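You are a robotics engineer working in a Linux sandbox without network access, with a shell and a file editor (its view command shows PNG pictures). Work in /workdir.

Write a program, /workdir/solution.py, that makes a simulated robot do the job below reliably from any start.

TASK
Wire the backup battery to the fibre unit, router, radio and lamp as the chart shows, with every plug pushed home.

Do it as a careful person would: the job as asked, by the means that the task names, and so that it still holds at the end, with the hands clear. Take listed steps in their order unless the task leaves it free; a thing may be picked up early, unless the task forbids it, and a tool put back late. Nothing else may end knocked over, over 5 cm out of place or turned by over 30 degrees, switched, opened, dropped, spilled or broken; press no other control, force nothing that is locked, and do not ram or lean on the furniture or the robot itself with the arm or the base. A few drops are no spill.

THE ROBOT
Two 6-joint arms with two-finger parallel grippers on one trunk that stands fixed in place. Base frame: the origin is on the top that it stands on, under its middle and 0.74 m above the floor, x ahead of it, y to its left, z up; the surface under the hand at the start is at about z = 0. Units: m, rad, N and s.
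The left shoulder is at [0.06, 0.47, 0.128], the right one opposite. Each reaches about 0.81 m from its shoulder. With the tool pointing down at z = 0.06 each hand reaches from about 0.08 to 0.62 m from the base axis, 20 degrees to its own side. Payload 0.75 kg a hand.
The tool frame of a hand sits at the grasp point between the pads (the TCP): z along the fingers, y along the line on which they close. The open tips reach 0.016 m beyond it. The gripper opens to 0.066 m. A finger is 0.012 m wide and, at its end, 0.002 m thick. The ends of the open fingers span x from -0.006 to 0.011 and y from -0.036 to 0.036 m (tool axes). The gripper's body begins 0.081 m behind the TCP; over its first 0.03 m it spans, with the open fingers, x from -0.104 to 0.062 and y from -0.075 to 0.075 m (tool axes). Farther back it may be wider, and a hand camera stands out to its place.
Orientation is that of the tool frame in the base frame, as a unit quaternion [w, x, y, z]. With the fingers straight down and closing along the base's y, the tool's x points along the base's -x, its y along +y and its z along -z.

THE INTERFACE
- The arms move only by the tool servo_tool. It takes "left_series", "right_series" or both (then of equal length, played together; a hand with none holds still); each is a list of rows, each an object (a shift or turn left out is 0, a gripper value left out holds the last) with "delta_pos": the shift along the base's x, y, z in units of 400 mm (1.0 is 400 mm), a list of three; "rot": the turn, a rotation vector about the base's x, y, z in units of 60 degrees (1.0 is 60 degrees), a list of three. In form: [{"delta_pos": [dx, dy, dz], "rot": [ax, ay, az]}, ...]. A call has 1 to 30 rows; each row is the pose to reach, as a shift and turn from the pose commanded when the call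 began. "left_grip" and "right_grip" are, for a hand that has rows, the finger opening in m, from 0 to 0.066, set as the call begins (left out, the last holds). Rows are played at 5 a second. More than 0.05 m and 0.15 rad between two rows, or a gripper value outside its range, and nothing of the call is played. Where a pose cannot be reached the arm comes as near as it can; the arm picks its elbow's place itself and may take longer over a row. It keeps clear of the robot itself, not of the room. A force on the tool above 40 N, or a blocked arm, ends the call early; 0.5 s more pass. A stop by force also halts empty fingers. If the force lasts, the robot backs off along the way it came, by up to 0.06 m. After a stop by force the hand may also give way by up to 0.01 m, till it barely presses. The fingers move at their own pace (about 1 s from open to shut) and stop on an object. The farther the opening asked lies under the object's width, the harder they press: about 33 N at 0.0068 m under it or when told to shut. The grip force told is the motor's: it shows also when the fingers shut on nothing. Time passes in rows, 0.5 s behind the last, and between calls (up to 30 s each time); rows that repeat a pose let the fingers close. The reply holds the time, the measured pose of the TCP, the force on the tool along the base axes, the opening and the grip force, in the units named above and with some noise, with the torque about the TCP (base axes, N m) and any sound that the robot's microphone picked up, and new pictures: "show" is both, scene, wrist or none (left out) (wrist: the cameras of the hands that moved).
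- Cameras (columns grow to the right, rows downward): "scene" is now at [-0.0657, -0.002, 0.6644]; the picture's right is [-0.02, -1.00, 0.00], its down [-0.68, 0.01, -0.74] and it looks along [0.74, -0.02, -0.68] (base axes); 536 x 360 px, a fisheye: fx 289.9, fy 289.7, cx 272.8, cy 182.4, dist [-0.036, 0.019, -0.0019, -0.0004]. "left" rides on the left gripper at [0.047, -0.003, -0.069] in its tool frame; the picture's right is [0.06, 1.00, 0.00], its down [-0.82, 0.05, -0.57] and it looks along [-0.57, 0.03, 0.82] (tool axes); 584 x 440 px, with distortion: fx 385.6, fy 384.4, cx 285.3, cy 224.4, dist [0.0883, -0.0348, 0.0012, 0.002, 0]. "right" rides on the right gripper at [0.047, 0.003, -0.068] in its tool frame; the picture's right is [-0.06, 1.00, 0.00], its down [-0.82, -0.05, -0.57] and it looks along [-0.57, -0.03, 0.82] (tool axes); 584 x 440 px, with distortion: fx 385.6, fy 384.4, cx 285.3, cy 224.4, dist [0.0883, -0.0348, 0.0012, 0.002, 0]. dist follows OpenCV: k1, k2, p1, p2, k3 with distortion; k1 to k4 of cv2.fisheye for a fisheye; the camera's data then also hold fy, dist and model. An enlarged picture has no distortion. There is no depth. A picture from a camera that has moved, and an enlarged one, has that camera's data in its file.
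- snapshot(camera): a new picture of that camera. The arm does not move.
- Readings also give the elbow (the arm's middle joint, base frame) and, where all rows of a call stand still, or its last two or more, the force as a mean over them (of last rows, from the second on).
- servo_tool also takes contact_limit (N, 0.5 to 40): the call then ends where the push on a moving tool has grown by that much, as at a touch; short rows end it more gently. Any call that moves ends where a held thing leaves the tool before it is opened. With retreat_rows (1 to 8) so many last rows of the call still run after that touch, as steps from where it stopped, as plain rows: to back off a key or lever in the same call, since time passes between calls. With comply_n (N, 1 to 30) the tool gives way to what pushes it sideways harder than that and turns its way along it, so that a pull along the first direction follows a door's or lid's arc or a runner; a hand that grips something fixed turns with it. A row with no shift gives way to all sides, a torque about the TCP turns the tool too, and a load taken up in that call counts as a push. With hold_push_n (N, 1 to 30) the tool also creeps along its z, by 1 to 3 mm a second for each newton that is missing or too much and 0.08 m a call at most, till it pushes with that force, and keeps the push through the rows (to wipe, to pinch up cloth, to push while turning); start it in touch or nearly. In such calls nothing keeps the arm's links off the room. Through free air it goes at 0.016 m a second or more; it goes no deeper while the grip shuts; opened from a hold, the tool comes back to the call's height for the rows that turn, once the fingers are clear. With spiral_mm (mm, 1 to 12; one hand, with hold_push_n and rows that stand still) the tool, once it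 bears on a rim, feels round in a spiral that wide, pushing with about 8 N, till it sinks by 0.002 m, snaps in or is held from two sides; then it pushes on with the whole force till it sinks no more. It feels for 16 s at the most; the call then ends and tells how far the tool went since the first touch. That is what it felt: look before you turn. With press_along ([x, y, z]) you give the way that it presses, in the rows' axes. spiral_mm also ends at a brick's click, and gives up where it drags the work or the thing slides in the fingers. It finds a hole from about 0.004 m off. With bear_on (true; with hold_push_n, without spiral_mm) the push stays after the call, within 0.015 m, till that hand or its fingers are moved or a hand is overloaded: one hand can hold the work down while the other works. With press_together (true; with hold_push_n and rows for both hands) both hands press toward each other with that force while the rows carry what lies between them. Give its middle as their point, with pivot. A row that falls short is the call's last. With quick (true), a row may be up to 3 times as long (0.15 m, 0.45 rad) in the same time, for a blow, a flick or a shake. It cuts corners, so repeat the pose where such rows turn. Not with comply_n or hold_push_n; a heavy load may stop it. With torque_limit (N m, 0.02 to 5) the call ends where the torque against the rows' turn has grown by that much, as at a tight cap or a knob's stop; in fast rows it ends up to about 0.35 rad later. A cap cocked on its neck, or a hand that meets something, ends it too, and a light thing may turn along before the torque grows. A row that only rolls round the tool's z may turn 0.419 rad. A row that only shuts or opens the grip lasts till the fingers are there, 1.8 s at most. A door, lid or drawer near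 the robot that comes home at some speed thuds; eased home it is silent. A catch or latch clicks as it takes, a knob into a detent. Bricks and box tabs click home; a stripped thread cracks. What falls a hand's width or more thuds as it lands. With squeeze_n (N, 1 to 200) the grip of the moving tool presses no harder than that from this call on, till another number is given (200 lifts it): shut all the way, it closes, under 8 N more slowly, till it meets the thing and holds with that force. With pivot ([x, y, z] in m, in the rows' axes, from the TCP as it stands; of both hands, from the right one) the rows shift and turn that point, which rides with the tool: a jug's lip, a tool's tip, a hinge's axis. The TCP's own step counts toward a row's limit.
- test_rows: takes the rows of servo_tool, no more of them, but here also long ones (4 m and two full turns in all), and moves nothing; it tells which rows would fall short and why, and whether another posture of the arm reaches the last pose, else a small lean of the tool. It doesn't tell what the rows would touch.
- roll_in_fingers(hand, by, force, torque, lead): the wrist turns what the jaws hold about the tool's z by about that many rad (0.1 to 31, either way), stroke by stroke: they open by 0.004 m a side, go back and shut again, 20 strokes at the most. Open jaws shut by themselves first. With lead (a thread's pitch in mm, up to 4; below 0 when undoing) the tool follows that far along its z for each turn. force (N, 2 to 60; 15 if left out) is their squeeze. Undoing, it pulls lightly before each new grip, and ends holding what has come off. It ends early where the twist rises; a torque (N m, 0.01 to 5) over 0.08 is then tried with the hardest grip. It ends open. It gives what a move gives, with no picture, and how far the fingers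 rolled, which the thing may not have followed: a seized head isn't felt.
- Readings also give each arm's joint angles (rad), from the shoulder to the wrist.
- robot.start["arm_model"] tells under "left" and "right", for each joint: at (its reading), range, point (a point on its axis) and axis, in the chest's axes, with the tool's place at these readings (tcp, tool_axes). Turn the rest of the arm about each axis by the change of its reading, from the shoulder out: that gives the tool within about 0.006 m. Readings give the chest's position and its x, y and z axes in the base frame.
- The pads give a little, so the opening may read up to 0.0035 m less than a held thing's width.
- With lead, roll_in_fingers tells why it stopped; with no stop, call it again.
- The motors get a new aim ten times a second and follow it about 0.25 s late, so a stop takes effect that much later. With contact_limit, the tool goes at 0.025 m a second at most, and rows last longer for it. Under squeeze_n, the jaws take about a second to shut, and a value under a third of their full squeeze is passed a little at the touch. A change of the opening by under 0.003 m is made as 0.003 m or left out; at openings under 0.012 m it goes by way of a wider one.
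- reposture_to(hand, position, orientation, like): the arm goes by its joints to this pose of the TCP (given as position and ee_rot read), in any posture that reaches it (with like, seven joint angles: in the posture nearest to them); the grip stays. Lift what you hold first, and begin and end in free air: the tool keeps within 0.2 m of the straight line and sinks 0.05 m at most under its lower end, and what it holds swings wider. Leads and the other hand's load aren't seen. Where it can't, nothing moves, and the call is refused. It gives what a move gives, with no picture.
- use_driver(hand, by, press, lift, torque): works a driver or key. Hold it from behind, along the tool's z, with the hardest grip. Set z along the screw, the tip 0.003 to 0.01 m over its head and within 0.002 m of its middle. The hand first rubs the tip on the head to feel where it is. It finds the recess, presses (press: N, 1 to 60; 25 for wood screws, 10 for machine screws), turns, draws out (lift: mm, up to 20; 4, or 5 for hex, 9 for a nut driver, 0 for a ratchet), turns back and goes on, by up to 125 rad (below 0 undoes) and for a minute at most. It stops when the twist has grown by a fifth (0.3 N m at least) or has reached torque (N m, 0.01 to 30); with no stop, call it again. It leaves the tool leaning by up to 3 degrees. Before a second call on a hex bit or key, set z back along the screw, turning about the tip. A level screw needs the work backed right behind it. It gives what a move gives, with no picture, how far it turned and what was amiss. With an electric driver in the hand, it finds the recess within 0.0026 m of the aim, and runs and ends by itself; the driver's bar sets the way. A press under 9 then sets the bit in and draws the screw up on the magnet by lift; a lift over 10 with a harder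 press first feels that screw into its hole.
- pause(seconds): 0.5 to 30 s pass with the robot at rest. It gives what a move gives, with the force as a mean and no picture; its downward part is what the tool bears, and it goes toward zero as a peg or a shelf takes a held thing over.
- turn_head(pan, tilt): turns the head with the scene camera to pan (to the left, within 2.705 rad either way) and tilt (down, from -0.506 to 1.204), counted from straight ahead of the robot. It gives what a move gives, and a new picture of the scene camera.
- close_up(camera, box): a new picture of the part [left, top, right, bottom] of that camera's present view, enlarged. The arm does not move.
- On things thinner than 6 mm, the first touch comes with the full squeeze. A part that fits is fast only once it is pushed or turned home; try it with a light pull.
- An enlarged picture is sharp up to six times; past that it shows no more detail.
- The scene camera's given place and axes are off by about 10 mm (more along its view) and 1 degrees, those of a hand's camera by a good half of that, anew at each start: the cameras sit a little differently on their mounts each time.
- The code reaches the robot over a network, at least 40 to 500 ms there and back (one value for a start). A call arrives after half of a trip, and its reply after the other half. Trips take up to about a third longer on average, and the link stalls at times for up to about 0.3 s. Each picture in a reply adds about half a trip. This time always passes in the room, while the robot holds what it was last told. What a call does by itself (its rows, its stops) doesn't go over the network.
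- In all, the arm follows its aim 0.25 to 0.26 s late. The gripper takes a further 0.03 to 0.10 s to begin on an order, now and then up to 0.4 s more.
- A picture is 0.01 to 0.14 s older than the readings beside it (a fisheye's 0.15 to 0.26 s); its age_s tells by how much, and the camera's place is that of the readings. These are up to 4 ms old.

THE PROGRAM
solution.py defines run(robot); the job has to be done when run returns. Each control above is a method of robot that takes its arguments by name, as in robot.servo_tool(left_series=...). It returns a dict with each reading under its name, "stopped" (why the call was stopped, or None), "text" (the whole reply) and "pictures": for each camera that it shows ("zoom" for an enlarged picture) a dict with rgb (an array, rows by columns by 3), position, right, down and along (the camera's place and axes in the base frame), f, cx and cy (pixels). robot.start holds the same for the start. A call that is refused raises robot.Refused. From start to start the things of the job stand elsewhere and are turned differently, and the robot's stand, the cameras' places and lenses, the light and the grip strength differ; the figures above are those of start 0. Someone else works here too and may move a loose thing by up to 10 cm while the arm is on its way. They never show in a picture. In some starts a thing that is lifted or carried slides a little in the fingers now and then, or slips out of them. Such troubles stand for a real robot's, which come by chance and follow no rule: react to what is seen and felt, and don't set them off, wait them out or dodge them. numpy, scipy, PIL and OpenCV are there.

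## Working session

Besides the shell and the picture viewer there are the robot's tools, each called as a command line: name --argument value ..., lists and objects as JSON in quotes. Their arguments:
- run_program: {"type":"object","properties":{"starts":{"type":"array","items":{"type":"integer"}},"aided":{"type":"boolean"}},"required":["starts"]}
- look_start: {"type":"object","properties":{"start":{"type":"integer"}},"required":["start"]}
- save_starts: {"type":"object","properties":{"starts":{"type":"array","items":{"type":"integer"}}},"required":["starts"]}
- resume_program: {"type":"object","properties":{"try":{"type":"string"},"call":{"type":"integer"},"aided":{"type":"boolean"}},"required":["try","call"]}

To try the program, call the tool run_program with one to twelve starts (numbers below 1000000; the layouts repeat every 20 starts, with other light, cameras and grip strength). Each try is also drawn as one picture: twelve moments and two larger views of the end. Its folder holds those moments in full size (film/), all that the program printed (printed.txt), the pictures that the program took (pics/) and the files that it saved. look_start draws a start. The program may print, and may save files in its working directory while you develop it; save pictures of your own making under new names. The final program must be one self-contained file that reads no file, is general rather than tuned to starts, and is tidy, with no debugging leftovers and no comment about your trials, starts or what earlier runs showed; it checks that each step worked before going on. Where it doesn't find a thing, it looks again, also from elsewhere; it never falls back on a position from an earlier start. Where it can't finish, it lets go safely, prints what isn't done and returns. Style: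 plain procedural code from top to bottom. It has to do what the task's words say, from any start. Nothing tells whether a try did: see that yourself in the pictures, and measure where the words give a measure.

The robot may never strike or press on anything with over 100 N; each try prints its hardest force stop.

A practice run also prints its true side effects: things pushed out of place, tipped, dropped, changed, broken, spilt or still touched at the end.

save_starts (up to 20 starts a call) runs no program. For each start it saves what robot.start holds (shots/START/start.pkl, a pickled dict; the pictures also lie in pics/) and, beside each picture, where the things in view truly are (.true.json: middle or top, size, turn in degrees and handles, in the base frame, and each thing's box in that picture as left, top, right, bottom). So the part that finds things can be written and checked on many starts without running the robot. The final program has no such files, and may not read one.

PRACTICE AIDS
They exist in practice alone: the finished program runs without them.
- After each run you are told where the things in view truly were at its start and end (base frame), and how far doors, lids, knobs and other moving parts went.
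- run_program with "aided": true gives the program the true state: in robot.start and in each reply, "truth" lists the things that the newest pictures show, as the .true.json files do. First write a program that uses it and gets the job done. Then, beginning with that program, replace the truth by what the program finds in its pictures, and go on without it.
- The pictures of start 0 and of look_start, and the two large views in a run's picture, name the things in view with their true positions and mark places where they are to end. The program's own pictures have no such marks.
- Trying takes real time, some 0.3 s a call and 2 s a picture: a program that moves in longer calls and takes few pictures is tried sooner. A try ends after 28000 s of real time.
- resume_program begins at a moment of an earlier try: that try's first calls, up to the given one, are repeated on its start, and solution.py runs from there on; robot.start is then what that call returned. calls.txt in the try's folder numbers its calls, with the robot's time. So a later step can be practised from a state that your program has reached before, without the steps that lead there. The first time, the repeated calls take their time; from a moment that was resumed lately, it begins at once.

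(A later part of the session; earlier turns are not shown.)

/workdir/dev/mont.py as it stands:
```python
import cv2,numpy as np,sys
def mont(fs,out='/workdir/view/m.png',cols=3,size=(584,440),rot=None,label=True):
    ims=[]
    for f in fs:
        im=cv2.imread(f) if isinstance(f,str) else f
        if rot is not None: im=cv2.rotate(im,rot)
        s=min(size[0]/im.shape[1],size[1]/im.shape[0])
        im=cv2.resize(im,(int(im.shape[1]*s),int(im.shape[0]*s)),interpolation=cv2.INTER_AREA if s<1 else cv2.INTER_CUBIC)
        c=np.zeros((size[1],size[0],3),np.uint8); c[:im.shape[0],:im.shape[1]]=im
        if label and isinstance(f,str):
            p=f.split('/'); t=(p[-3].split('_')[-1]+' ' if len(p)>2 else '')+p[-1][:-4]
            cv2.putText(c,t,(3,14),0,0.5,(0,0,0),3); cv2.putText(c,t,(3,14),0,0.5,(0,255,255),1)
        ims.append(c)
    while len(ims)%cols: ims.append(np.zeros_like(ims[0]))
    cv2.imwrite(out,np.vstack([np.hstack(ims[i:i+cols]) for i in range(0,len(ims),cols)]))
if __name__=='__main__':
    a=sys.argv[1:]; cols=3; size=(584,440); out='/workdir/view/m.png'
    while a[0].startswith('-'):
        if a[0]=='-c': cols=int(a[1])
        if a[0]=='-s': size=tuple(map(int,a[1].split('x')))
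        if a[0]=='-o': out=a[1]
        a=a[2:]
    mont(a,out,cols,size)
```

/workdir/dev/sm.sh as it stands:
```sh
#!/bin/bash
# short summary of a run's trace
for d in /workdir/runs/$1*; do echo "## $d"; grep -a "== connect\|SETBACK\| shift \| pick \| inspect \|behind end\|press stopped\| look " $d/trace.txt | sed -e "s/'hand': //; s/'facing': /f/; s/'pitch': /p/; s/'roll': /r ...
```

```bash
cd /workdir; dev/sm.sh 032; ls runs | tail -5; ls dev; cat dev/off.py
```

```text
## /workdir/runs/032_start0
42 89 look left 0.2761 [[0.5095 0.3301 1.564]]
45 93 shift [0.5082 0.3267 0.013] 75.47 to [0.5185 0.4761 0.006] 75.47 {'left', f0, p0, r0}
48 96 pick orange round {'left', f0, p0, r0} [0.5019 0.3344 0.007] 76.3 0.000 0
61 122 look left 0.2761 [[0.5605 0.2211 1.572]]
64 126 shift [0.557 0.2186 0.011] 81.4 to [0.4285 0.4761 0.005] 81.4 {'left', f0, p0, r0}
67 130 pick white small {'left', f0, p0, r0} [0.5502 0.225 0.005] 83.08 0.000 0
82 160 look right -0.3239 [[0.3935 -0.3409 1.6]]
85 163 shift [0.3957 -0.339 0.012] -100 to [0.5185 -0.5239 0.006] -100 {'right', f0, p0, r0}
88 168 pick yellow round {'right', f0, p0, r0} [0.3897 -0.3386 0.008] -99.22 0.000 0
101 194 look right -0.3239 [[0.4375 -0.2539 1.583]]
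104 198 shift [0.4387 -0.2541 0.009] -107 to [0.4285 -0.5239 0.006] -107 {'right', f0, p0, r0}
107 203 pick blue round {'right', f0, p0, r0} [0.4325 -0.2513 0.008] -106.3 0.000 0
118 225 == connect USB B 225.2
121 231 look right -0.024 [[0.4215 -0.013 1.595]]
128 244 pick orange flat {'left', f180, p22, r0, l0} [0.4125 -0.013 0.004] -100.1 -0.005 0
170 288 press stopped 17 
175 295 == connect USB B 294.6
177 296 inspect USB B {'left', f180, p18, r0, l-10} 0.9691 [7.946 -0.169 1.029] [0.000 -0.070 -0.029]
178 296 == connect USB A 296.5
180 301 look left -0.024 [[0.4805 -0.1199 1.6] [0.4685 -0.092 1.169]]
183 304 shift [0.4772 -0.1034 0.015] -70.98 to [0.3835 0.096 0.005] 158 {'right', f0, p-10, r-20}
189 316 pick white flat {'right', f0, p0, r0} [0.4734 -0.097 0.006] -71.98 0.008 1
201 340 == connect USB A 340.1
207 355 look left 0.096 [[0.3895 0.076 1.545]]
211 359 pick white flat {'left', f180, p11, r0, l0} [0.3928 0.078 0.006] 173.4 -0.005 18
211 359 SETBACK the white plug cannot be taken this way
213 364 == connect USB A 363.5
215 367 shift [0.3928 0.078 0.006] 173.4 to [0.4885 0.1107 0.005] -178.3 {'left', f0, p0, r0}
219 374 pick white flat {'left', f0, p0, r0} [0.3888 0.077 0.007] 173.1 0.008 0
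219 374 SETBACK the white plug cannot be taken this way
221 378 == connect USB A 378.5
225 386 pick white flat {'left', f180, p11, r0, l0} [0.3927 0.078 0.005] 173.5 -0.005 17
225 386 SETBACK the white plug cannot be taken this way
227 390 == connect USB A 390.5
229 394 shift [0.3927 0.078 0.005] 173.5 to [0.4885 0.1107 0.005] -178.4 {'left', f0, p0, r0}
233 401 pick white flat {'left', f0, p0, r0} [0.3887 0.076 0.007] 173.1 0.004 0
233 401 SETBACK the white plug cannot be taken this way
235 405 == connect USB A 405.4
239 413 pick white flat {'left', f180, p11, r0, l0} [0.393 0.078 0.005] 173.4 -0.005 17
239 413 SETBACK the white plug cannot be taken this way
241 417 == connect USB A 417.3
243 421 shift [0.393 0.078 0.005] 173.4 to [0.4885 0.1107 0.005] -178.3 {'left', f0, p0, r0}
247 428 pick white flat {'left', f0, p0, r0} [0.3889 0.076 0.008] 173.1 0.000 0
258 448 == connect 9 V 448.1
262 459 look left -0.024 [[0.4695 -0.055 1.592]]
269 472 pick yellow round {'right', f180, p18, r0, l0} [0.4628 -0.043 0.003] 77.38 -0.005 58
269 472 SETBACK the yellow plug cannot be taken this way
271 476 == connect 9 V 476.2
274 483 shift [0.4628 -0.043 0.003] 77.38 to [0.4135 -0.098 0.006] -158 {'right', f0, p0, r0}
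278 494 pick yellow round {'right', f0, p0, r0} [0.4662 -0.042 0.006] 76.17 0.008 6
278 494 SETBACK the yellow plug cannot be taken this way
280 498 == connect 9 V 498.2
284 506 pick yellow round {'right', f180, p18, r0, l0} [0.4631 -0.043 0.003] 77.27 -0.005 60
284 506 SETBACK the yellow plug cannot be taken this way
286 510 == connect 9 V 510.2
289 518 shift [0.4631 -0.043 0.003] 77.27 to [0.4135 -0.098 0.006] -158 {'right', f0, p0, r0}
293 528 pick yellow round {'right', f0, p0, r0} [0.466 -0.041 0.007] 76.36 0.008 3
293 528 SETBACK the yellow plug cannot be taken this way
295 533 == connect 9 V 532.7
299 540 pick yellow round {'right', f180, p18, r0, l0} [0.4632 -0.043 0.003] 77.3 -0.005 58
299 540 SETBACK the yellow plug cannot be taken this way
301 545 == connect 9 V 544.8
304 552 shift [0.4632 -0.043 0.003] 77.3 to [0.4135 -0.098 0.006] -158 {'right', f0, p0, r0}
308 563 pick yellow round {'right', f0, p0, r0} [0.4663 -0.042 0.006] 76.26 0.008 5
308 563 SETBACK the yellow plug cannot be taken this way
310 567 == connect 9 V 567.4
314 575 pick yellow round {'right', f180, p18, r0, l0} [0.463 -0.043 0.003] 77.3 -0.005 58
314 575 SETBACK the yellow plug cannot be taken this way
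316 580 == connect 12 V 579.6
319 586 look right -0.024 [[0.4515 -0.040 1.6]]
323 593 pick blue round {'right', f180, p18, r0, l20} [0.4443 -0.041 0.002] 97.15 -0.005 39
323 593 SETBACK the blue plug cannot be taken this way
325 597 == connect 12 V 597
327 602 shift [0.4443 -0.041 0.002] 97.15 to [0.4135 -0.046 0.006] -159.3 {'right', f0, p0, r0}
331 612 pick blue round {'right', f0, p0, r0} [0.4469 -0.039 0.006] 96.35 0.004 4
343 636 == connect 12 V 636.3
346 643 look right -0.046 [[0.4285 0.010 1.585]]
350 648 pick blue round {'right', f180, p18, r10, l20} [0.4249 0.006 0.010] 141.3 -0.005 0
391 696 == connect 12 V 695.8
393 698 inspect 12 V {'right', f180, p18, r0, l20} 0.9638 [10.81 0.6618 -1.516] [-0.001 0.084 -1.683]
394 698 == connect router 697.5
396 703 look right -0.5239 [[0.4405 -0.4589 1.6]]
399 707 shift [0.4415 -0.4596 0.010] -99.32 to [0.4285 -0.244 0.006] 159.8 {'right', f0, p0, r0}
402 712 pick blue round {'right', f0, p0, r0} [0.4403 -0.4555 0.009] -98.71 0.004 0
414 737 == connect router 737.1
417 745 look right -0.244 [[0.4405 -0.25 1.595]]
421 750 pick blue round {'right', f180, p18, r0, l0} [0.4336 -0.255 0.002] 153.3 -0.005 0
462 796 == connect router 796.2
464 798 inspect router {'right', f180, p18, r0, l0} 0.9606 [9.491 1.316 -0.5588] [-0.015 1.488 -1.159]
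465 798 == connect fibre unit 797.9
467 802 look right -0.5239 [[0.5235 -0.5049 1.577]]
470 806 shift [0.522 -0.5036 0.012] -97.89 to [0.4435 -0.3756 0.006] 159.5 {'right', f0, p0, r0}
473 812 pick yellow round {'right', f0, p0, r0} [0.5205 -0.4989 0.008] -97.5 0.004 0
485 836 == connect fibre unit 835.6
489 848 look right -0.3756 [[0.4485 -0.3886 1.6]]
493 853 pick yellow round {'right', f180, p18, r-10, l0} [0.4475 -0.387 0.008] -177.1 -0.005 3
531 896 == connect fibre unit 896.5
533 898 inspect fibre unit {'right', f180, p18, r0, l0} 0.9453 [9.647 1.223 -0.2419] [0.003 -1.011 -0.3603]
534 898 == connect radio 898.2
540 913 look left 0.4761 [[0.4395 0.4121 1.547]]
543 918 shift [0.4409 0.4107 0.008] 105.7 to [0.4285 0.1751 0.005] -161.4 {'left', f0, p0, r0}
546 924 pick white small {'left', f0, p0, r0} [0.4331 0.4112 0.007] 106.3 0.004 0
558 948 == connect radio 947.5
561 958 look left 0.1751 [[0.4885 0.1041 1.6] [0.4385 0.1721 1.575] [0.5185 0.1021 1.173]]
565 963 pick white small {'left', f180, p26, r0, l0} [0.436 0.1806 0.002] -152.3 -0.005 0
610 1010 press stopped 17 
615 1016 == connect radio 1016
617 1018 inspect radio {'left', f180, p18, r0, l0} 0.9679 [5.379 0.3751 1.465] [0.003 0.5075 0.6446]
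618 1018 == connect lamp 1018
620 1022 look left 0.4761 [[0.5245 0.4571 1.586]]
623 1026 shift [0.5222 0.4555 0.016] 78.87 to [0.4435 0.3236 0.006] -158 {'left', f0, p0, r0}
626 1031 pick orange round {'left', f0, p0, r0} [0.5155 0.4575 0.007] 79.25 0.004 0
638 1056 == connect lamp 1056
642 1069 look left 0.3236 [[0.4545 0.3716 1.595]]
645 1072 shift [0.4561 0.369 0.011] 150.8 to [0.4435 0.3236 0.006] -172.7 {'left', f0, p0, r0}
649 1081 pick orange round {'left', f0, p0, r0} [0.4474 0.3746 0.007] 151.4 0.004 0
660 1103 == connect lamp 1103
664 1115 look left 0.3236 [[0.4535 0.3386 1.6]]
668 1120 pick orange round {'left', f180, p22, r10, l0} [0.45 0.3411 0.003] 170 -0.005 0
709 1167 == connect lamp 1167
711 1169 inspect lamp {'left', f180, p18, r0, l0} 0.9609 [9.591 0.2494 0.3168] [0.007 1.229 0.6729]
712 1169 == connect USB B 1169
714 1172 inspect USB B {'left', f180, p18, r0, l-10} 0.975 [8.007 -0.3774 1.288] [0.003 -3.977 -0.081]
727 1197 press stopped 18 
727 1197  behind end [8.692 -1.462 -0.8592] [-1.9 2.7 0.2]
730 1202 == connect USB B 1202
732 1204 inspect USB B {'left', f180, p18, r0, l-10} 0.9705 [7.323 0.1782 0.9025] [0.022 0.7302 3.451]
733 1204 == connect USB A 1204
735 1208 look left 0.1107 [[0.4925 0.077 1.6] [0.5225 0.080 1.179]]
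739 1212 pick white flat {'left', f180, p11, r-8, l0} [0.4982 0.083 0.005] -170.4 -0.005 0
795 1277 press stopped 17 
800 1283 == connect USB A 1283
802 1286 inspect USB A {'left', f180, p18, r0, l-20} 0.9691 [6.91 -0.879 -0.2267] [0.006 0.7713 0.8369]
803 1286 == connect 9 V 1286
809 1301 look right -0.042 [[0.4635 -0.015 1.6]]
812 1304 shift [0.4646 -0.019 0.009] 111.9 to [0.4435 -0.1125 0.006] -163 {'right', f0, p0, r0}
816 1314 pick yellow round {'right', f0, p-10, r0} [0.4584 -0.018 0.004] 111.3 0.004 0
827 1337 == connect 9 V 1337
830 1344 look right -0.1125 [[0.4375 -0.097 1.594]]
834 1349 pick yellow round {'right', f180, p14, r0, l0} [0.4337 -0.098 0.005] -169.4 -0.005 3
876 1392 press stopped 20 
881 1398 == connect 9 V 1398
883 1400 inspect 9 V {'right', f180, p18, r0, l10} 0.9918 [8.62 2.33 -3.034] [-0.030 3.015 -1.141]
899 1432 press stopped 18 
899 1432  behind end [7.768 1.619 1.08] [-4.9 -4.5 0.7]
902 1438 == connect 9 V 1438
904 1439 inspect 9 V {'right', f180, p18, r0, l10} 0.9928 [9.509 1.951 -2.753] [0.031 -0.9223 -3.8]
916 1460 press stopped 18 
916 1460  behind end [7.578 2.322 0.1175] [-6.5 -5.1 0.2]
919 1465 == connect 9 V 1465
921 1467 inspect 9 V {'right', f180, p18, r0, l10} 0.9933 [10.18 1.514 -3.045] [0.042 -1.249 -3.852]
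934 1489 press stopped 21 
934 1489  behind end [8.037 1.302 -0.4674] [-6.9 -5.3 -1.2]
937 1495 == connect 9 V 1495
939 1496 inspect 9 V {'right', f180, p18, r0, l10} 0.9934 [10.07 1.672 -3.049] [0.023 -0.6844 -3.839]
951 1517 press stopped 21 
951 1517  behind end [8.024 1.259 1.549] [-5.5 -3.1 -0.1]
954 1522 == connect 9 V 1522
956 1524 inspect 9 V {'right', f180, p18, r0, l10} 0.9944 [10.12 1.531 -2.983] [-0.008 0.246 -3.76]
968 1544 press stopped 18 
968 1544  behind end [8.752 1.306 -0.3123] [-3.5 -1.6 0.6]
971 1549 == connect 12 V 1549
973 1551 inspect 12 V {'right', f180, p18, r0, l20} 0.9673 [10.86 0.5715 -1.125] [-0.009 -1.855 0.5767]
974 1551 == connect router 1551
976 1554 inspect router {'right', f180, p18, r0, l0} 0.9692 [9.298 1.311 -0.5225] [0.008 -0.585 -1.522]
977 1554 == connect fibre unit 1554
979 1557 inspect fibre unit {'right', f180, p18, r0, l0} 0.9586 [9.78 1.583 -0.007] [0.009 -2.002 -0.488]
980 1557 == connect radio 1557
986 1573 inspect radio {'left', f180, p18, r0, l0} 0.9731 [5.607 0.5066 2.027] [-0.060 -4.451 1.534]
999 1597 press stopped 15 
999 1597  behind end [6.751 0.051 -0.2856] [0.2 0.5 0.5]
1002 1602 == connect radio 1602
1004 1604 inspect radio {'left', f180, p18, r0, l0} 0.9692 [4.897 0.3916 1.64] [-0.002 -0.3795 0.719]
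1005 1604 == connect lamp 1604
1007 1607 inspect lamp {'left', f180, p18, r0, l0} 0.9538 [9.381 0.2551 0.2091] [0.003 0.5794 0.5543]
1008 1607 == connect USB B 1607
1010 1611 inspect USB B {'left', f180, p18, r0, l-10} 0.979 [6.986 0.2256 1.081] [0.007 0.2427 3.365]
1011 1611 == connect USB A 1611
1013 1613 inspect USB A {'left', f180, p18, r0, l-20} 0.9557 [7.292 -0.8707 -0.1943] [-0.001 -0.9047 0.097]
1014 1613 == connect 9 V 1613
1020 1629 inspect 9 V {'right', f180, p18, r0, l10} 0.9931 [11.12 1.801 -2.707] [0.042 -1.226 -3.899]
1021 1629 == connect 12 V 1629
1023 1632 inspect 12 V {'right', f180, p18, r0, l20} 0.9698 [10.45 0.9376 -1.049] [-0.008 -1.66 0.5652]
1024 1632 == connect router 1632
1026 1634 inspect router {'right', f180, p18, r0, l0} 0.9606 [9.894 1.242 -0.5076] [0.012 -0.9718 -1.432]
1027 1634 == connect fibre unit 1634
1029 1638 inspect fibre unit {'right', f180, p18, r0, l0} 0.949 [9.361 1.177 -0.021] [0.007 -1.579 -0.5102]
1030 1638 == connect radio 1638
1036 1653 inspect radio {'left', f180, p18, r0, l0} 0.971 [4.991 0.3327 1.632] [-0.002 -0.3895 0.6156]
1037 1653 == connect lamp 1653
1039 1656 inspect lamp {'left', f180, p18, r0, l0} 0.9625 [9.535 0.2842 0.3913] [0.003 0.643 0.5239]
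## /workdir/runs/032_start2
41 82 look left 0.2254 []
43 85 look left 0.075 [[0.4635 0.1004 1.58]]
46 89 shift [0.4628 0.100 0.002] 76.95 to [0.5175 0.4254 0.006] 76.95 {'left', f0, p0, r0}
49 93 pick orange round {'left', f0, p0, r0} [0.4724 0.1009 0.007] 77.2 0.000 0
63 120 look left 0.2254 [[0.5545 0.1954 1.593] [0.6335 0.062 1.453] [0.6215 0.3464 1.42] [0.6295 0.1734 1.418] [0.6315 0.1054 1.386] [0.6265 0.3124 1.
66 124 shift [0.556 0.1922 -0.007] 88.77 to [0.4275 0.4254 0.005] 88.77 {'left', f0, p0, r0}
69 128 pick white small {'left', f0, p0, r0} [0.5671 0.1908 0.006] 87.75 0.000 0
84 157 look right -0.3746 [[0.3555 -0.2476 1.595]]
87 161 shift [0.357 -0.2479 0.009] -101.7 to [0.5175 -0.5746 0.006] -101.7 {'right', f0, p0, r0}
90 166 pick yellow round {'right', f0, p0, r-10} [0.3494 -0.2586 0.009] -101.8 -0.008 5
104 193 look right -0.3746 [[0.4735 -0.2616 1.528]]
107 196 shift [0.4747 -0.2598 0.007] -97.61 to [0.4275 -0.5746 0.006] -97.61 {'right', f0, p0, r0}
110 201 pick blue round {'right', f0, p0, r0} [0.4674 -0.2612 0.008] -97.05 0.008 32
122 223 == connect USB B 223.4
124 228 look right -0.075 []
126 231 look right -0.2246 [[0.4765 -0.1926 1.587]]
129 234 shift [0.4772 -0.1915 0.007] -76.87 to [0.4275 0.030 0.005] 158 {'right', f0, p0, r-20}
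132 239 pick orange flat {'right', f0, p0, r0} [0.4709 -0.1925 0.006] -75.9 0.008 7
144 262 == connect USB B 262.3
150 276 look left 0.030 [[0.4135 0.027 1.586]]
153 279 shift [0.416 0.028 0.010] 150.3 to [0.4275 0.030 0.005] -172.6 {'left', f180, p0, r-10}
156 283 pick orange flat {'left', f180, p0, r0} [0.4242 0.030 0.011] 149.7 0.000 0
167 305 == connect USB B 304.6
169 307 look left 0.030 [[0.4095 0.018 1.578]]
172 310 shift [0.4109 0.020 0.010] 157.6 to [0.4275 0.030 0.005] -174.4 {'left', f0, p0, r10}
176 316 pick orange flat {'left', f0, p10, r0} [0.4168 0.025 0.008] 157.7 0.000 0
187 336 == connect USB B 336.3
190 344 look left 0.030 [[0.4125 0.019 1.597]]
193 346 shift [0.414 0.020 0.009] 159.2 to [0.4425 0.045 0.005] -174.8 {'left', f0, p0, r0}
197 353 pick orange flat {'left', f0, p10, r0} [0.4199 0.025 0.007] 159.4 0.000 0
208 374 == connect USB B 373.5
211 381 look left 0.045 [[0.4245 0.041 1.588]]
215 386 pick orange flat {'left', f180, p8, r-8, l0} [0.4368 0.040 0.014] 153.3 -0.005 0
348 510 SETBACK the orange plug does not find the hole of the USB B
351 517 == connect USB B 517.4
353 520 look left 0.000 [[0.3955 0.002 1.555] [0.5015 -0.025 1.12]]
356 523 shift [0.3991 0.004 0.011] 165.1 to [0.4275 0.024 0.005] -176.3 {'right', f0, p0, r-20}
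363 536 pick orange flat {'right', f0, p0, r-10} [0.4141 -0.007 0.004] 161 0.008 0
374 556 == connect USB B 555.6
378 567 look right 0.024 [[0.4265 0.026 1.578]]
381 571 shift [0.4282 0.023 0.006] 148.5 to [0.3825 0.024 0.005] -172.1 {'left', f0, p-10, r10}
387 583 pick orange flat {'left', f0, p10, r0} [0.4194 0.035 0.008] 154.5 0.008 0
398 602 == connect USB A 602.4
404 616 look right -0.075 [[0.5305 -0.067 1.6]]
407 619 shift [0.5271 -0.058 0.003] -69.26 to [0.4425 -0.050 0.005] 158 {'right', f0, p0, r0}
410 624 pick white flat {'right', f0, p0, r10} [0.5249 -0.055 0.004] -69.4 0.008 0
422 647 == connect USB A 646.6
425 654 look right -0.050 [[0.4365 -0.087 1.573]]
429 659 pick white flat {'right', f180, p11, r0, l0} [0.445 -0.091 0.008] -163.5 -0.005 0
465 694 press stopped 17 
470 699 == connect USB A 699
472 701 inspect USB A {'right', f180, p18, r0, l20} 0.9736 [13.23 2.984 -1.501] [-0.019 -1.558 1.426]
473 701 == connect 9 V 701
475 704 look right -0.075 [[0.4695 -0.1046 1.597]]
480 712 pick yellow round {'right', f180, p18, r0, l0} [0.4666 -0.1071 0.002] 79.63 -0.005 56
480 712 SETBACK the yellow plug cannot be taken this way
482 716 == connect 9 V 715.8
485 722 shift [0.4666 -0.1071 0.002] 79.63 to [0.4275 -0.1505 0.006] -158 {'right', f0, p0, r0}
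489 733 pick yellow round {'right', f0, p0, r0} [0.4708 -0.1091 0.006] 78.71 0.008 51
501 756 == connect 9 V 756.4
504 763 look right -0.1505 [[0.4295 -0.1245 1.571]]
508 768 pick yellow round {'right', f180, p18, r0, l0} [0.429 -0.1318 0.007] 165.4 -0.005 0
547 805 press stopped 17 
552 811 == connect 9 V 810.8
554 812 inspect 9 V {'right', f180, p18, r0, l0} 0.9658 [6.855 1.671 -0.8058] [-0.041 3.71 -1.279]
568 836 press stopped 21 
568 836  behind end [5.527 2.051 -0.5538] [4.7 5.5 1.4]
571 841 == connect 9 V 841.4
573 843 inspect 9 V {'right', f180, p18, r0, l0} 0.9889 [6.975 1.818 -0.9885] [0.059 -1.606 -4.191]
588 868 press stopped 18 
588 868  behind end [6.395 1.849 -0.089] [6.1 6.7 2.1]
591 873 == connect 9 V 872.9
593 874 inspect 9 V {'right', f180, p18, r0, l0} 0.9848 [7.513 1.643 -0.9056] [0.012 -0.3822 -3.477]
605 895 press stopped 18 
605 895  behind end [6.795 1.451 0.1957] [6.1 6.9 1.2]
608 900 == connect 9 V 900.2
610 902 inspect 9 V {'right', f180, p18, r0, l0} 0.9613 [8.493 1.482 -1.196] [0.019 -0.6835 -3.181]
623 923 press stopped 21 
623 923  behind end [7.165 1.371 -0.4525] [5.5 6.6 1.4]
626 929 == connect 12 V 928.6
628 932 look right -0.075 []
630 935 look right -0.2246 []
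635 948 look left 0.075 [[0.4785 0.075 1.581]]
642 962 shift [0.4786 0.074 0.003] 48.48 to [0.4425 -0.1006 0.006] -158 {'right', f180, p10, r0}
646 972 pick blue round {'right', f180, p30, r-10} [0.4937 0.064 -0.001] 44.7 0.008 0
646 972 SETBACK the blue plug cannot be taken this way
648 976 == connect 12 V 975.9
651 985 shift [0.4937 0.064 -0.001] 44.7 to [0.4425 -0.1006 0.006] -158 {'right', f180, p10, r0}
655 994 pick blue round {'right', f180, p30, r-10} [0.4943 0.064 -0.000] 44.48 0.004 0
655 994 SETBACK the blue plug cannot be taken this way
657 998 == connect 12 V 998.4
660 1007 shift [0.4943 0.064 -0.000] 44.48 to [0.4425 -0.1006 0.006] -158 {'right', f180, p10, r0}
664 1016 pick blue round {'right', f180, p30, r-10} [0.4946 0.065 0.000] 44.5 0.004 1
664 1016 SETBACK the blue plug cannot be taken this way
666 1020 == connect 12 V 1020
669 1029 shift [0.4946 0.065 0.000] 44.5 to [0.4425 -0.1006 0.006] -158 {'right', f180, p10, r0}
673 1038 pick blue round {'right', f180, p30, r-10} [0.4945 0.064 -0.000] 44.53 0.004 0
673 1038 SETBACK the blue plug cannot be taken this way
675 1042 == connect 12 V 1042
678 1051 shift [0.4945 0.064 -0.000] 44.53 to [0.4425 -0.1006 0.006] -158 {'right', f180, p10, r0}
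682 1060 pick blue round {'right', f180, p30, r-10} [0.4943 0.064 0.000] 44.58 0.008 0
682 1060 SETBACK the blue plug cannot be taken this way
684 1064 == connect 12 V 1064
687 1072 shift [0.4943 0.064 0.000] 44.58 to [0.4425 -0.1006 0.006] -158 {'right', f180, p10, r0}
691 1082 pick blue round {'right', f180, p30, r-10} [0.4946 0.064 0.000] 44.52 0.008 0
691 1082 SETBACK the blue plug cannot be taken this way
693 1086 == connect 12 V 1086
696 1094 shift [0.4946 0.064 0.000] 44.52 to [0.4425 -0.1006 0.006] -158 {'right', f180, p10, r0}
700 1104 pick blue round {'right', f180, p30, r-10} [0.4945 0.064 0.000] 44.53 0.004 0
700 1104 SETBACK the blue plug cannot be taken this way
702 1108 == connect router 1108
705 1114 shift [0.4945 0.064 0.000] 44.53 to [0.4425 -0.2793 0.006] -158 {'right', f180, p10, r-10}
709 1120 pick blue round {'right', f180, p30, r-10} [0.4947 0.065 -0.000] 44.41 0.004 0
709 1120 SETBACK the blue plug cannot be taken this way
711 1124 == connect router 1124
714 1130 shift [0.4947 0.065 -0.000] 44.41 to [0.4425 -0.2793 0.006] -158 {'right', f180, p10, r-10}
718 1137 pick blue round {'right', f180, p30, r-10} [0.4943 0.064 -0.000] 44.49 0.004 0
718 1137 SETBACK the blue plug cannot be taken this way
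720 1141 == connect router 1141
723 1147 shift [0.4943 0.064 -0.000] 44.49 to [0.4425 -0.2793 0.006] -158 {'right', f180, p10, r-10}
727 1153 pick blue round {'right', f180, p30, r-10} [0.4945 0.064 -0.000] 44.56 0.008 0
727 1153 SETBACK the blue plug cannot be taken this way
729 1157 == connect router 1157
732 1163 shift [0.4945 0.064 -0.000] 44.56 to [0.4425 -0.2793 0.006] -158 {'right', f180, p10, r-10}
736 1170 pick blue round {'right', f180, p30, r-10} [0.4945 0.064 -0.000] 44.47 0.008 0
736 1170 SETBACK the blue plug cannot be taken this way
738 1174 == connect router 1174
741 1180 shift [0.4945 0.064 -0.000] 44.47 to [0.4425 -0.2793 0.006] -158 {'right', f180, p10, r-10}
745 1186 pick blue round {'right', f180, p30, r-10} [0.4944 0.064 -0.000] 44.54 0.004 0
745 1186 SETBACK the blue plug cannot be taken this way
747 1190 == connect router 1190
750 1196 shift [0.4944 0.064 -0.000] 44.54 to [0.4425 -0.2793 0.006] -158 {'right', f180, p10, r-10}
754 1203 pick blue round {'right', f180, p30, r-10} [0.4945 0.064 0.000] 44.59 0.004 0
754 1203 SETBACK the blue plug cannot be taken this way
756 1207 == connect router 1207
759 1213 shift [0.4945 0.064 0.000] 44.59 to [0.4425 -0.2793 0.006] -158 {'right', f180, p10, r-10}
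763 1220 pick blue round {'right', f180, p30, r-10} [0.4944 0.064 -0.000] 44.52 0.004 0
763 1220 SETBACK the blue plug cannot be taken this way
765 1223 == connect fibre unit 1223
768 1230 look right -0.5746 [[0.5145 -0.5356 1.59]]
771 1233 shift [0.5138 -0.5345 0.005] -100.6 to [0.3975 -0.4209 0.006] 160.1 {'right', f0, p0, r0}
774 1240 pick yellow round {'right', f0, p0, r0} [0.514 -0.5361 0.008] -100.2 0.008 0
786 1262 == connect fibre unit 1262
790 1274 look right -0.4209 [[0.4005 -0.4499 1.592]]
793 1277 shift [0.4031 -0.4495 0.008] -157.9 to [0.3975 -0.4059 0.006] 174.5 {'right', f0, p0, r0}
797 1288 pick yellow round {'right', f0, p0, r0} [0.4037 -0.4536 0.009] -157.2 0.008 2
808 1308 == connect fibre unit 1308
812 1320 look right -0.4059 [[0.4065 -0.4149 1.584]]
816 1324 pick yellow round {'right', f180, p18, r-20, l0} [0.4102 -0.4221 0.014] -163.9 -0.005 1
854 1365 == connect fibre unit 1365
856 1366 inspect fibre unit {'right', f180, p18, r0, l0} 0.9728 [10.32 1.613 -0.5915] [0.000 -0.1217 -0.2215]
857 1366 == connect radio 1366
861 1377 look left 0.4254 [[0.6295 0.4904 1.575] [0.4375 0.3374 1.565] [0.6315 0.4364 1.386] [0.6325 0.4064 1.311] [0.6345 0.3764 1.217]]
865 1383 shift [0.4386 0.3358 0.005] 111.8 to [0.4275 0.1298 0.005] -162.9 {'left', f0, p0, r0}
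869 1389 pick white small {'left', f0, p0, r0} [0.4414 0.344 0.006] 112.9 0.008 0
881 1412 == connect radio 1412
884 1420 look left 0.1298 [[0.4195 0.1378 1.574] [0.6315 -0.033 1.557] [0.6205 0.2918 1.542] [0.6285 0.1078 1.408] [0.6265 0.2438 1.407] [0.6295 0.064
888 1426 pick white small {'left', f180, p26, r0, l0} [0.4393 0.1365 0.020] -128.7 -0.005 0
1024 1552 SETBACK the white plug does not find the hole of the radio
1027 1560 == connect radio 1560
1029 1564 look left 0.1298 [[0.6315 -0.033 1.6] [0.4045 0.1238 1.555] [0.6245 0.2418 1.418] [0.6295 0.058 1.405] [0.6285 0.1078 1.395] [0.6305 0.024 1
1032 1567 shift [0.4059 0.1261 0.005] -124.3 to [0.4125 0.099 0.005] 166.1 {'left', f0, p0, r0}
1036 1576 pick white small {'left', f0, p0, r0} [0.4163 0.1248 0.010] -123.5 -0.008 0
1048 1599 == connect radio 1599
1051 1606 look left 0.099 [[0.3925 0.1006 1.597] [0.6225 0.2636 1.594] [0.6315 -0.064 1.547] [0.6265 0.2316 1.417] [0.6295 0.048 1.403] [0.6285 0.095 
1055 1613 pick white small {'left', f180, p26, r0, l0} [0.4116 0.100 0.020] -131.1 -0.005 0
1103 1658 press stopped 17 
1108 1664 == connect radio 1664
1110 1666 inspect radio {'left', f180, p18, r0, l0} 0.9574 [6.058 0.1843 -1.507] [0.087 6.036 1.641]
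1120 1684 SETBACK the fingers missed the collar of the white plug
1123 1689 == connect radio 1689
1125 1691 inspect radio {'left', f180, p18, r0, l0} 0.9571 [5.633 0.1038 -1.585] [-0.003 4.175 -0.088]
1140 1717 press stopped 18 
1140 1717  behind end [6.599 -2.37 0.5224] [6.7 -6 1.5]
1141 1719 SETBACK the left arm stopped: 
1144 1724 == connect radio 1724
1146 1726 inspect radio {'left', f180, p18, r0, l0} 0.9692 [8.977 -0.050 -1.073] [-0.056 -6.854 0.9357]
1158 1746 press stopped 18 
1158 1746  behind end [6.976 -0.9961 -0.3079] [6.5 -6.5 0.3]
1161 1751 == connect lamp 1751
1163 1754 look left 0.4254 []
1165 1757 look left 0.2754 [[0.4825 0.2804 1.58]]
1168 1760 shift [0.4823 0.281 -0.004] 97.56 to [0.4275 0.2704 0.006] -159.4 {'left', f0, p0, r0}
1172 1767 pick orange round {'left', f0, p0, r0} [0.4942 0.283 0.007] 98.08 -0.004 0
1184 1789 == connect lamp 1789
1188 1802 look left 0.2704 [[0.4065 0.3154 1.565]]
1191 1805 shift [0.4063 0.3145 -0.001] 144.2 to [0.4275 0.2704 0.006] -171.1 {'left', f0, p0, r0}
1195 1814 pick orange round {'left', f0, p0, r0} [0.4168 0.3167 0.008] 145.4 -0.004 0
1206 1834 == connect lamp 1834
1209 1844 look left 0.2704 [[0.4095 0.3144 1.567]]
1212 1847 shift [0.4101 0.314 0.000] 146 to [0.4275 0.2704 0.006] -171.5 {'left', f0, p0, r0}
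1216 1856 pick orange round {'left', f0, p0, r0} [0.4203 0.3168 0.007] 147.1 -0.004 0
1227 1876 == connect lamp 1876
1230 1886 look left 0.2704 [[0.4075 0.3044 1.595]]
1234 1891 pick orange round {'left', f180, p22, r20, l0} [0.4179 0.3069 0.004] 158.2 -0.005 0
1278 1934 == connect lamp 1934
1280 1936 inspect lamp {'left', f180, p18, r0, l0} 0.9642 [11.61 0.4839 -1.8] [0.030 3.371 1.007]
031_start0
031_start1
031_start2
032_start0
032_start2
a1.py
a2.py
a3.py
a4.py
a5.py
a6.py
a7.py
a8.py
b.sh
ba.pkl
ba.py
cam.py
d1.py
d2.py
d3.py
d4.py
e1.py
e10.py
e11.py
e12.py
e13.py
e2.py
e3.py
e4.py
e5.py
e6.py
e7.py
e8.py
e9.py
fr.py
kin.py
kin2.py
look.py
mk.sh
mkset.py
mont.py
off.py
plot.py
pv.py
set_031_start1.pkl
set_a.pkl
sm.sh
sub.py
sv.py
t1.py
t10.py
t11.py
t12.py
t13.py
t14.py
t15.py
t16.py
t17.py
t18.py
t19.py
t2.py
t20.py
t21.py
t22.py
t23.py
t24.py
t3.py
t4.py
t5.py
t6.py
t7.py
t8.py
t9.py
trace.py
xj.py
xlib.py
xvis.py
import glob,json,pickle,sys,numpy as np,cv2
exec(''.join(open(f).read() for f in sorted(glob.glob('/workdir/src/p*.py'))))
np.set_printoptions(precision=3,suppress=True,linewidth=200)
sys.path.insert(0,'/workdir/dev')
from mont import mont
def pic(f):
    d=json.load(open(f[:-4]+'.json')); d['rgb']=cv2.imread(f)[:,:,::-1].copy(); return d
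def offjob(s):
    class R: start=pickle.load(open(f'/workdir/shots/{s%20}/start.pkl','rb'))
    return new_job(R)
def pics(run):
    hand=None
    for f in sorted(glob.glob(f'/workdir/runs/{run}/pics/*.png')):
        k=f.split('_')[-1][:-4]
        if k in('left','right'): hand=k
        if k!='scene' and '000_' not in f: yield f,hand,k
def show(ims,cols,size=(584,440)): mont([i[:,:,::-1].copy() for i in ims],cols=cols,size=size)
def draw(im,view,parts,place,axes,col=(0,255,0),covers=(),k=1):
    pts=outline(view,parts,place,axes,4.0,covers)[0]
    for u in project(view,pts): cv2.circle(im,tuple((np.round(((u+0.5)*k-0.5)*16)).astype(int)),12,col,-1,cv2.LINE_AA,4)
    return im
ERR={(0,'left'):(-1,-2.1,-6.5),(0,'right'):(4.7,2.8,-6.7),(1,'left'):(-6.9,-2.5,6),(2,'left'):(2.4,-1.8,-6.7),(2,'right'):(-0.6,0.6,-2.3),(3,'left'):(4,-2.9,-8.6),(3,'right'):(11.2,3,-14.2),(4,'left'):(5.1,-.9,-5.8),(5,'left'):(-9.8,3,6.1),(6,'left'):(-.8,7.2,-.4),(6,'right'):(-.8,.4,-.4),(7,'left'):(-7.4,2.3,5.6),(7,'right'):(-3.1,-6.9,-2.2),(8,'left'):(-2.2,1.1,-4.2),(9,'left'):(2.4,-.3,-7.1),(9,'right'):(-4.8,4.1,5.9)}
def caljob(s):
    job=offjob(s)
    for h in HANDS: job.mount[h].error=np.array(ERR.get((s,h),(0,0,0)))/1000
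    job.board=SimpleNamespace(place=np.array([0.3,0,0]),axes=np.eye(3))
    return job
PAL=np.array([[0,0,255],[255,255,0],[255,100,0],[255,255,255],[0,0,0]],np.uint8)
def trace(*a): print(*a)
def trace_state(*a,**k): pass
def trace_servo(*a,**k): pass
from pv import listing
def at(run,t): return pic(min(listing(run),key=lambda l:abs(l[0]-t))[2])

_camera_of=camera_of; _tool_pose=tool_pose
def camera_of(job,hand,picture):
    global tool_pose
    l,_,r=np.linalg.svd(np.c_[picture['right'], picture['down'], picture['along']]); ta=l@r@job.mount[hand].axes.T
    tool_pose=lambda j,h:(np.array(picture['position'])-ta@job.mount[hand].place,ta)
    v=_camera_of(job,hand,picture); tool_pose=_tool_pose
    return v
```

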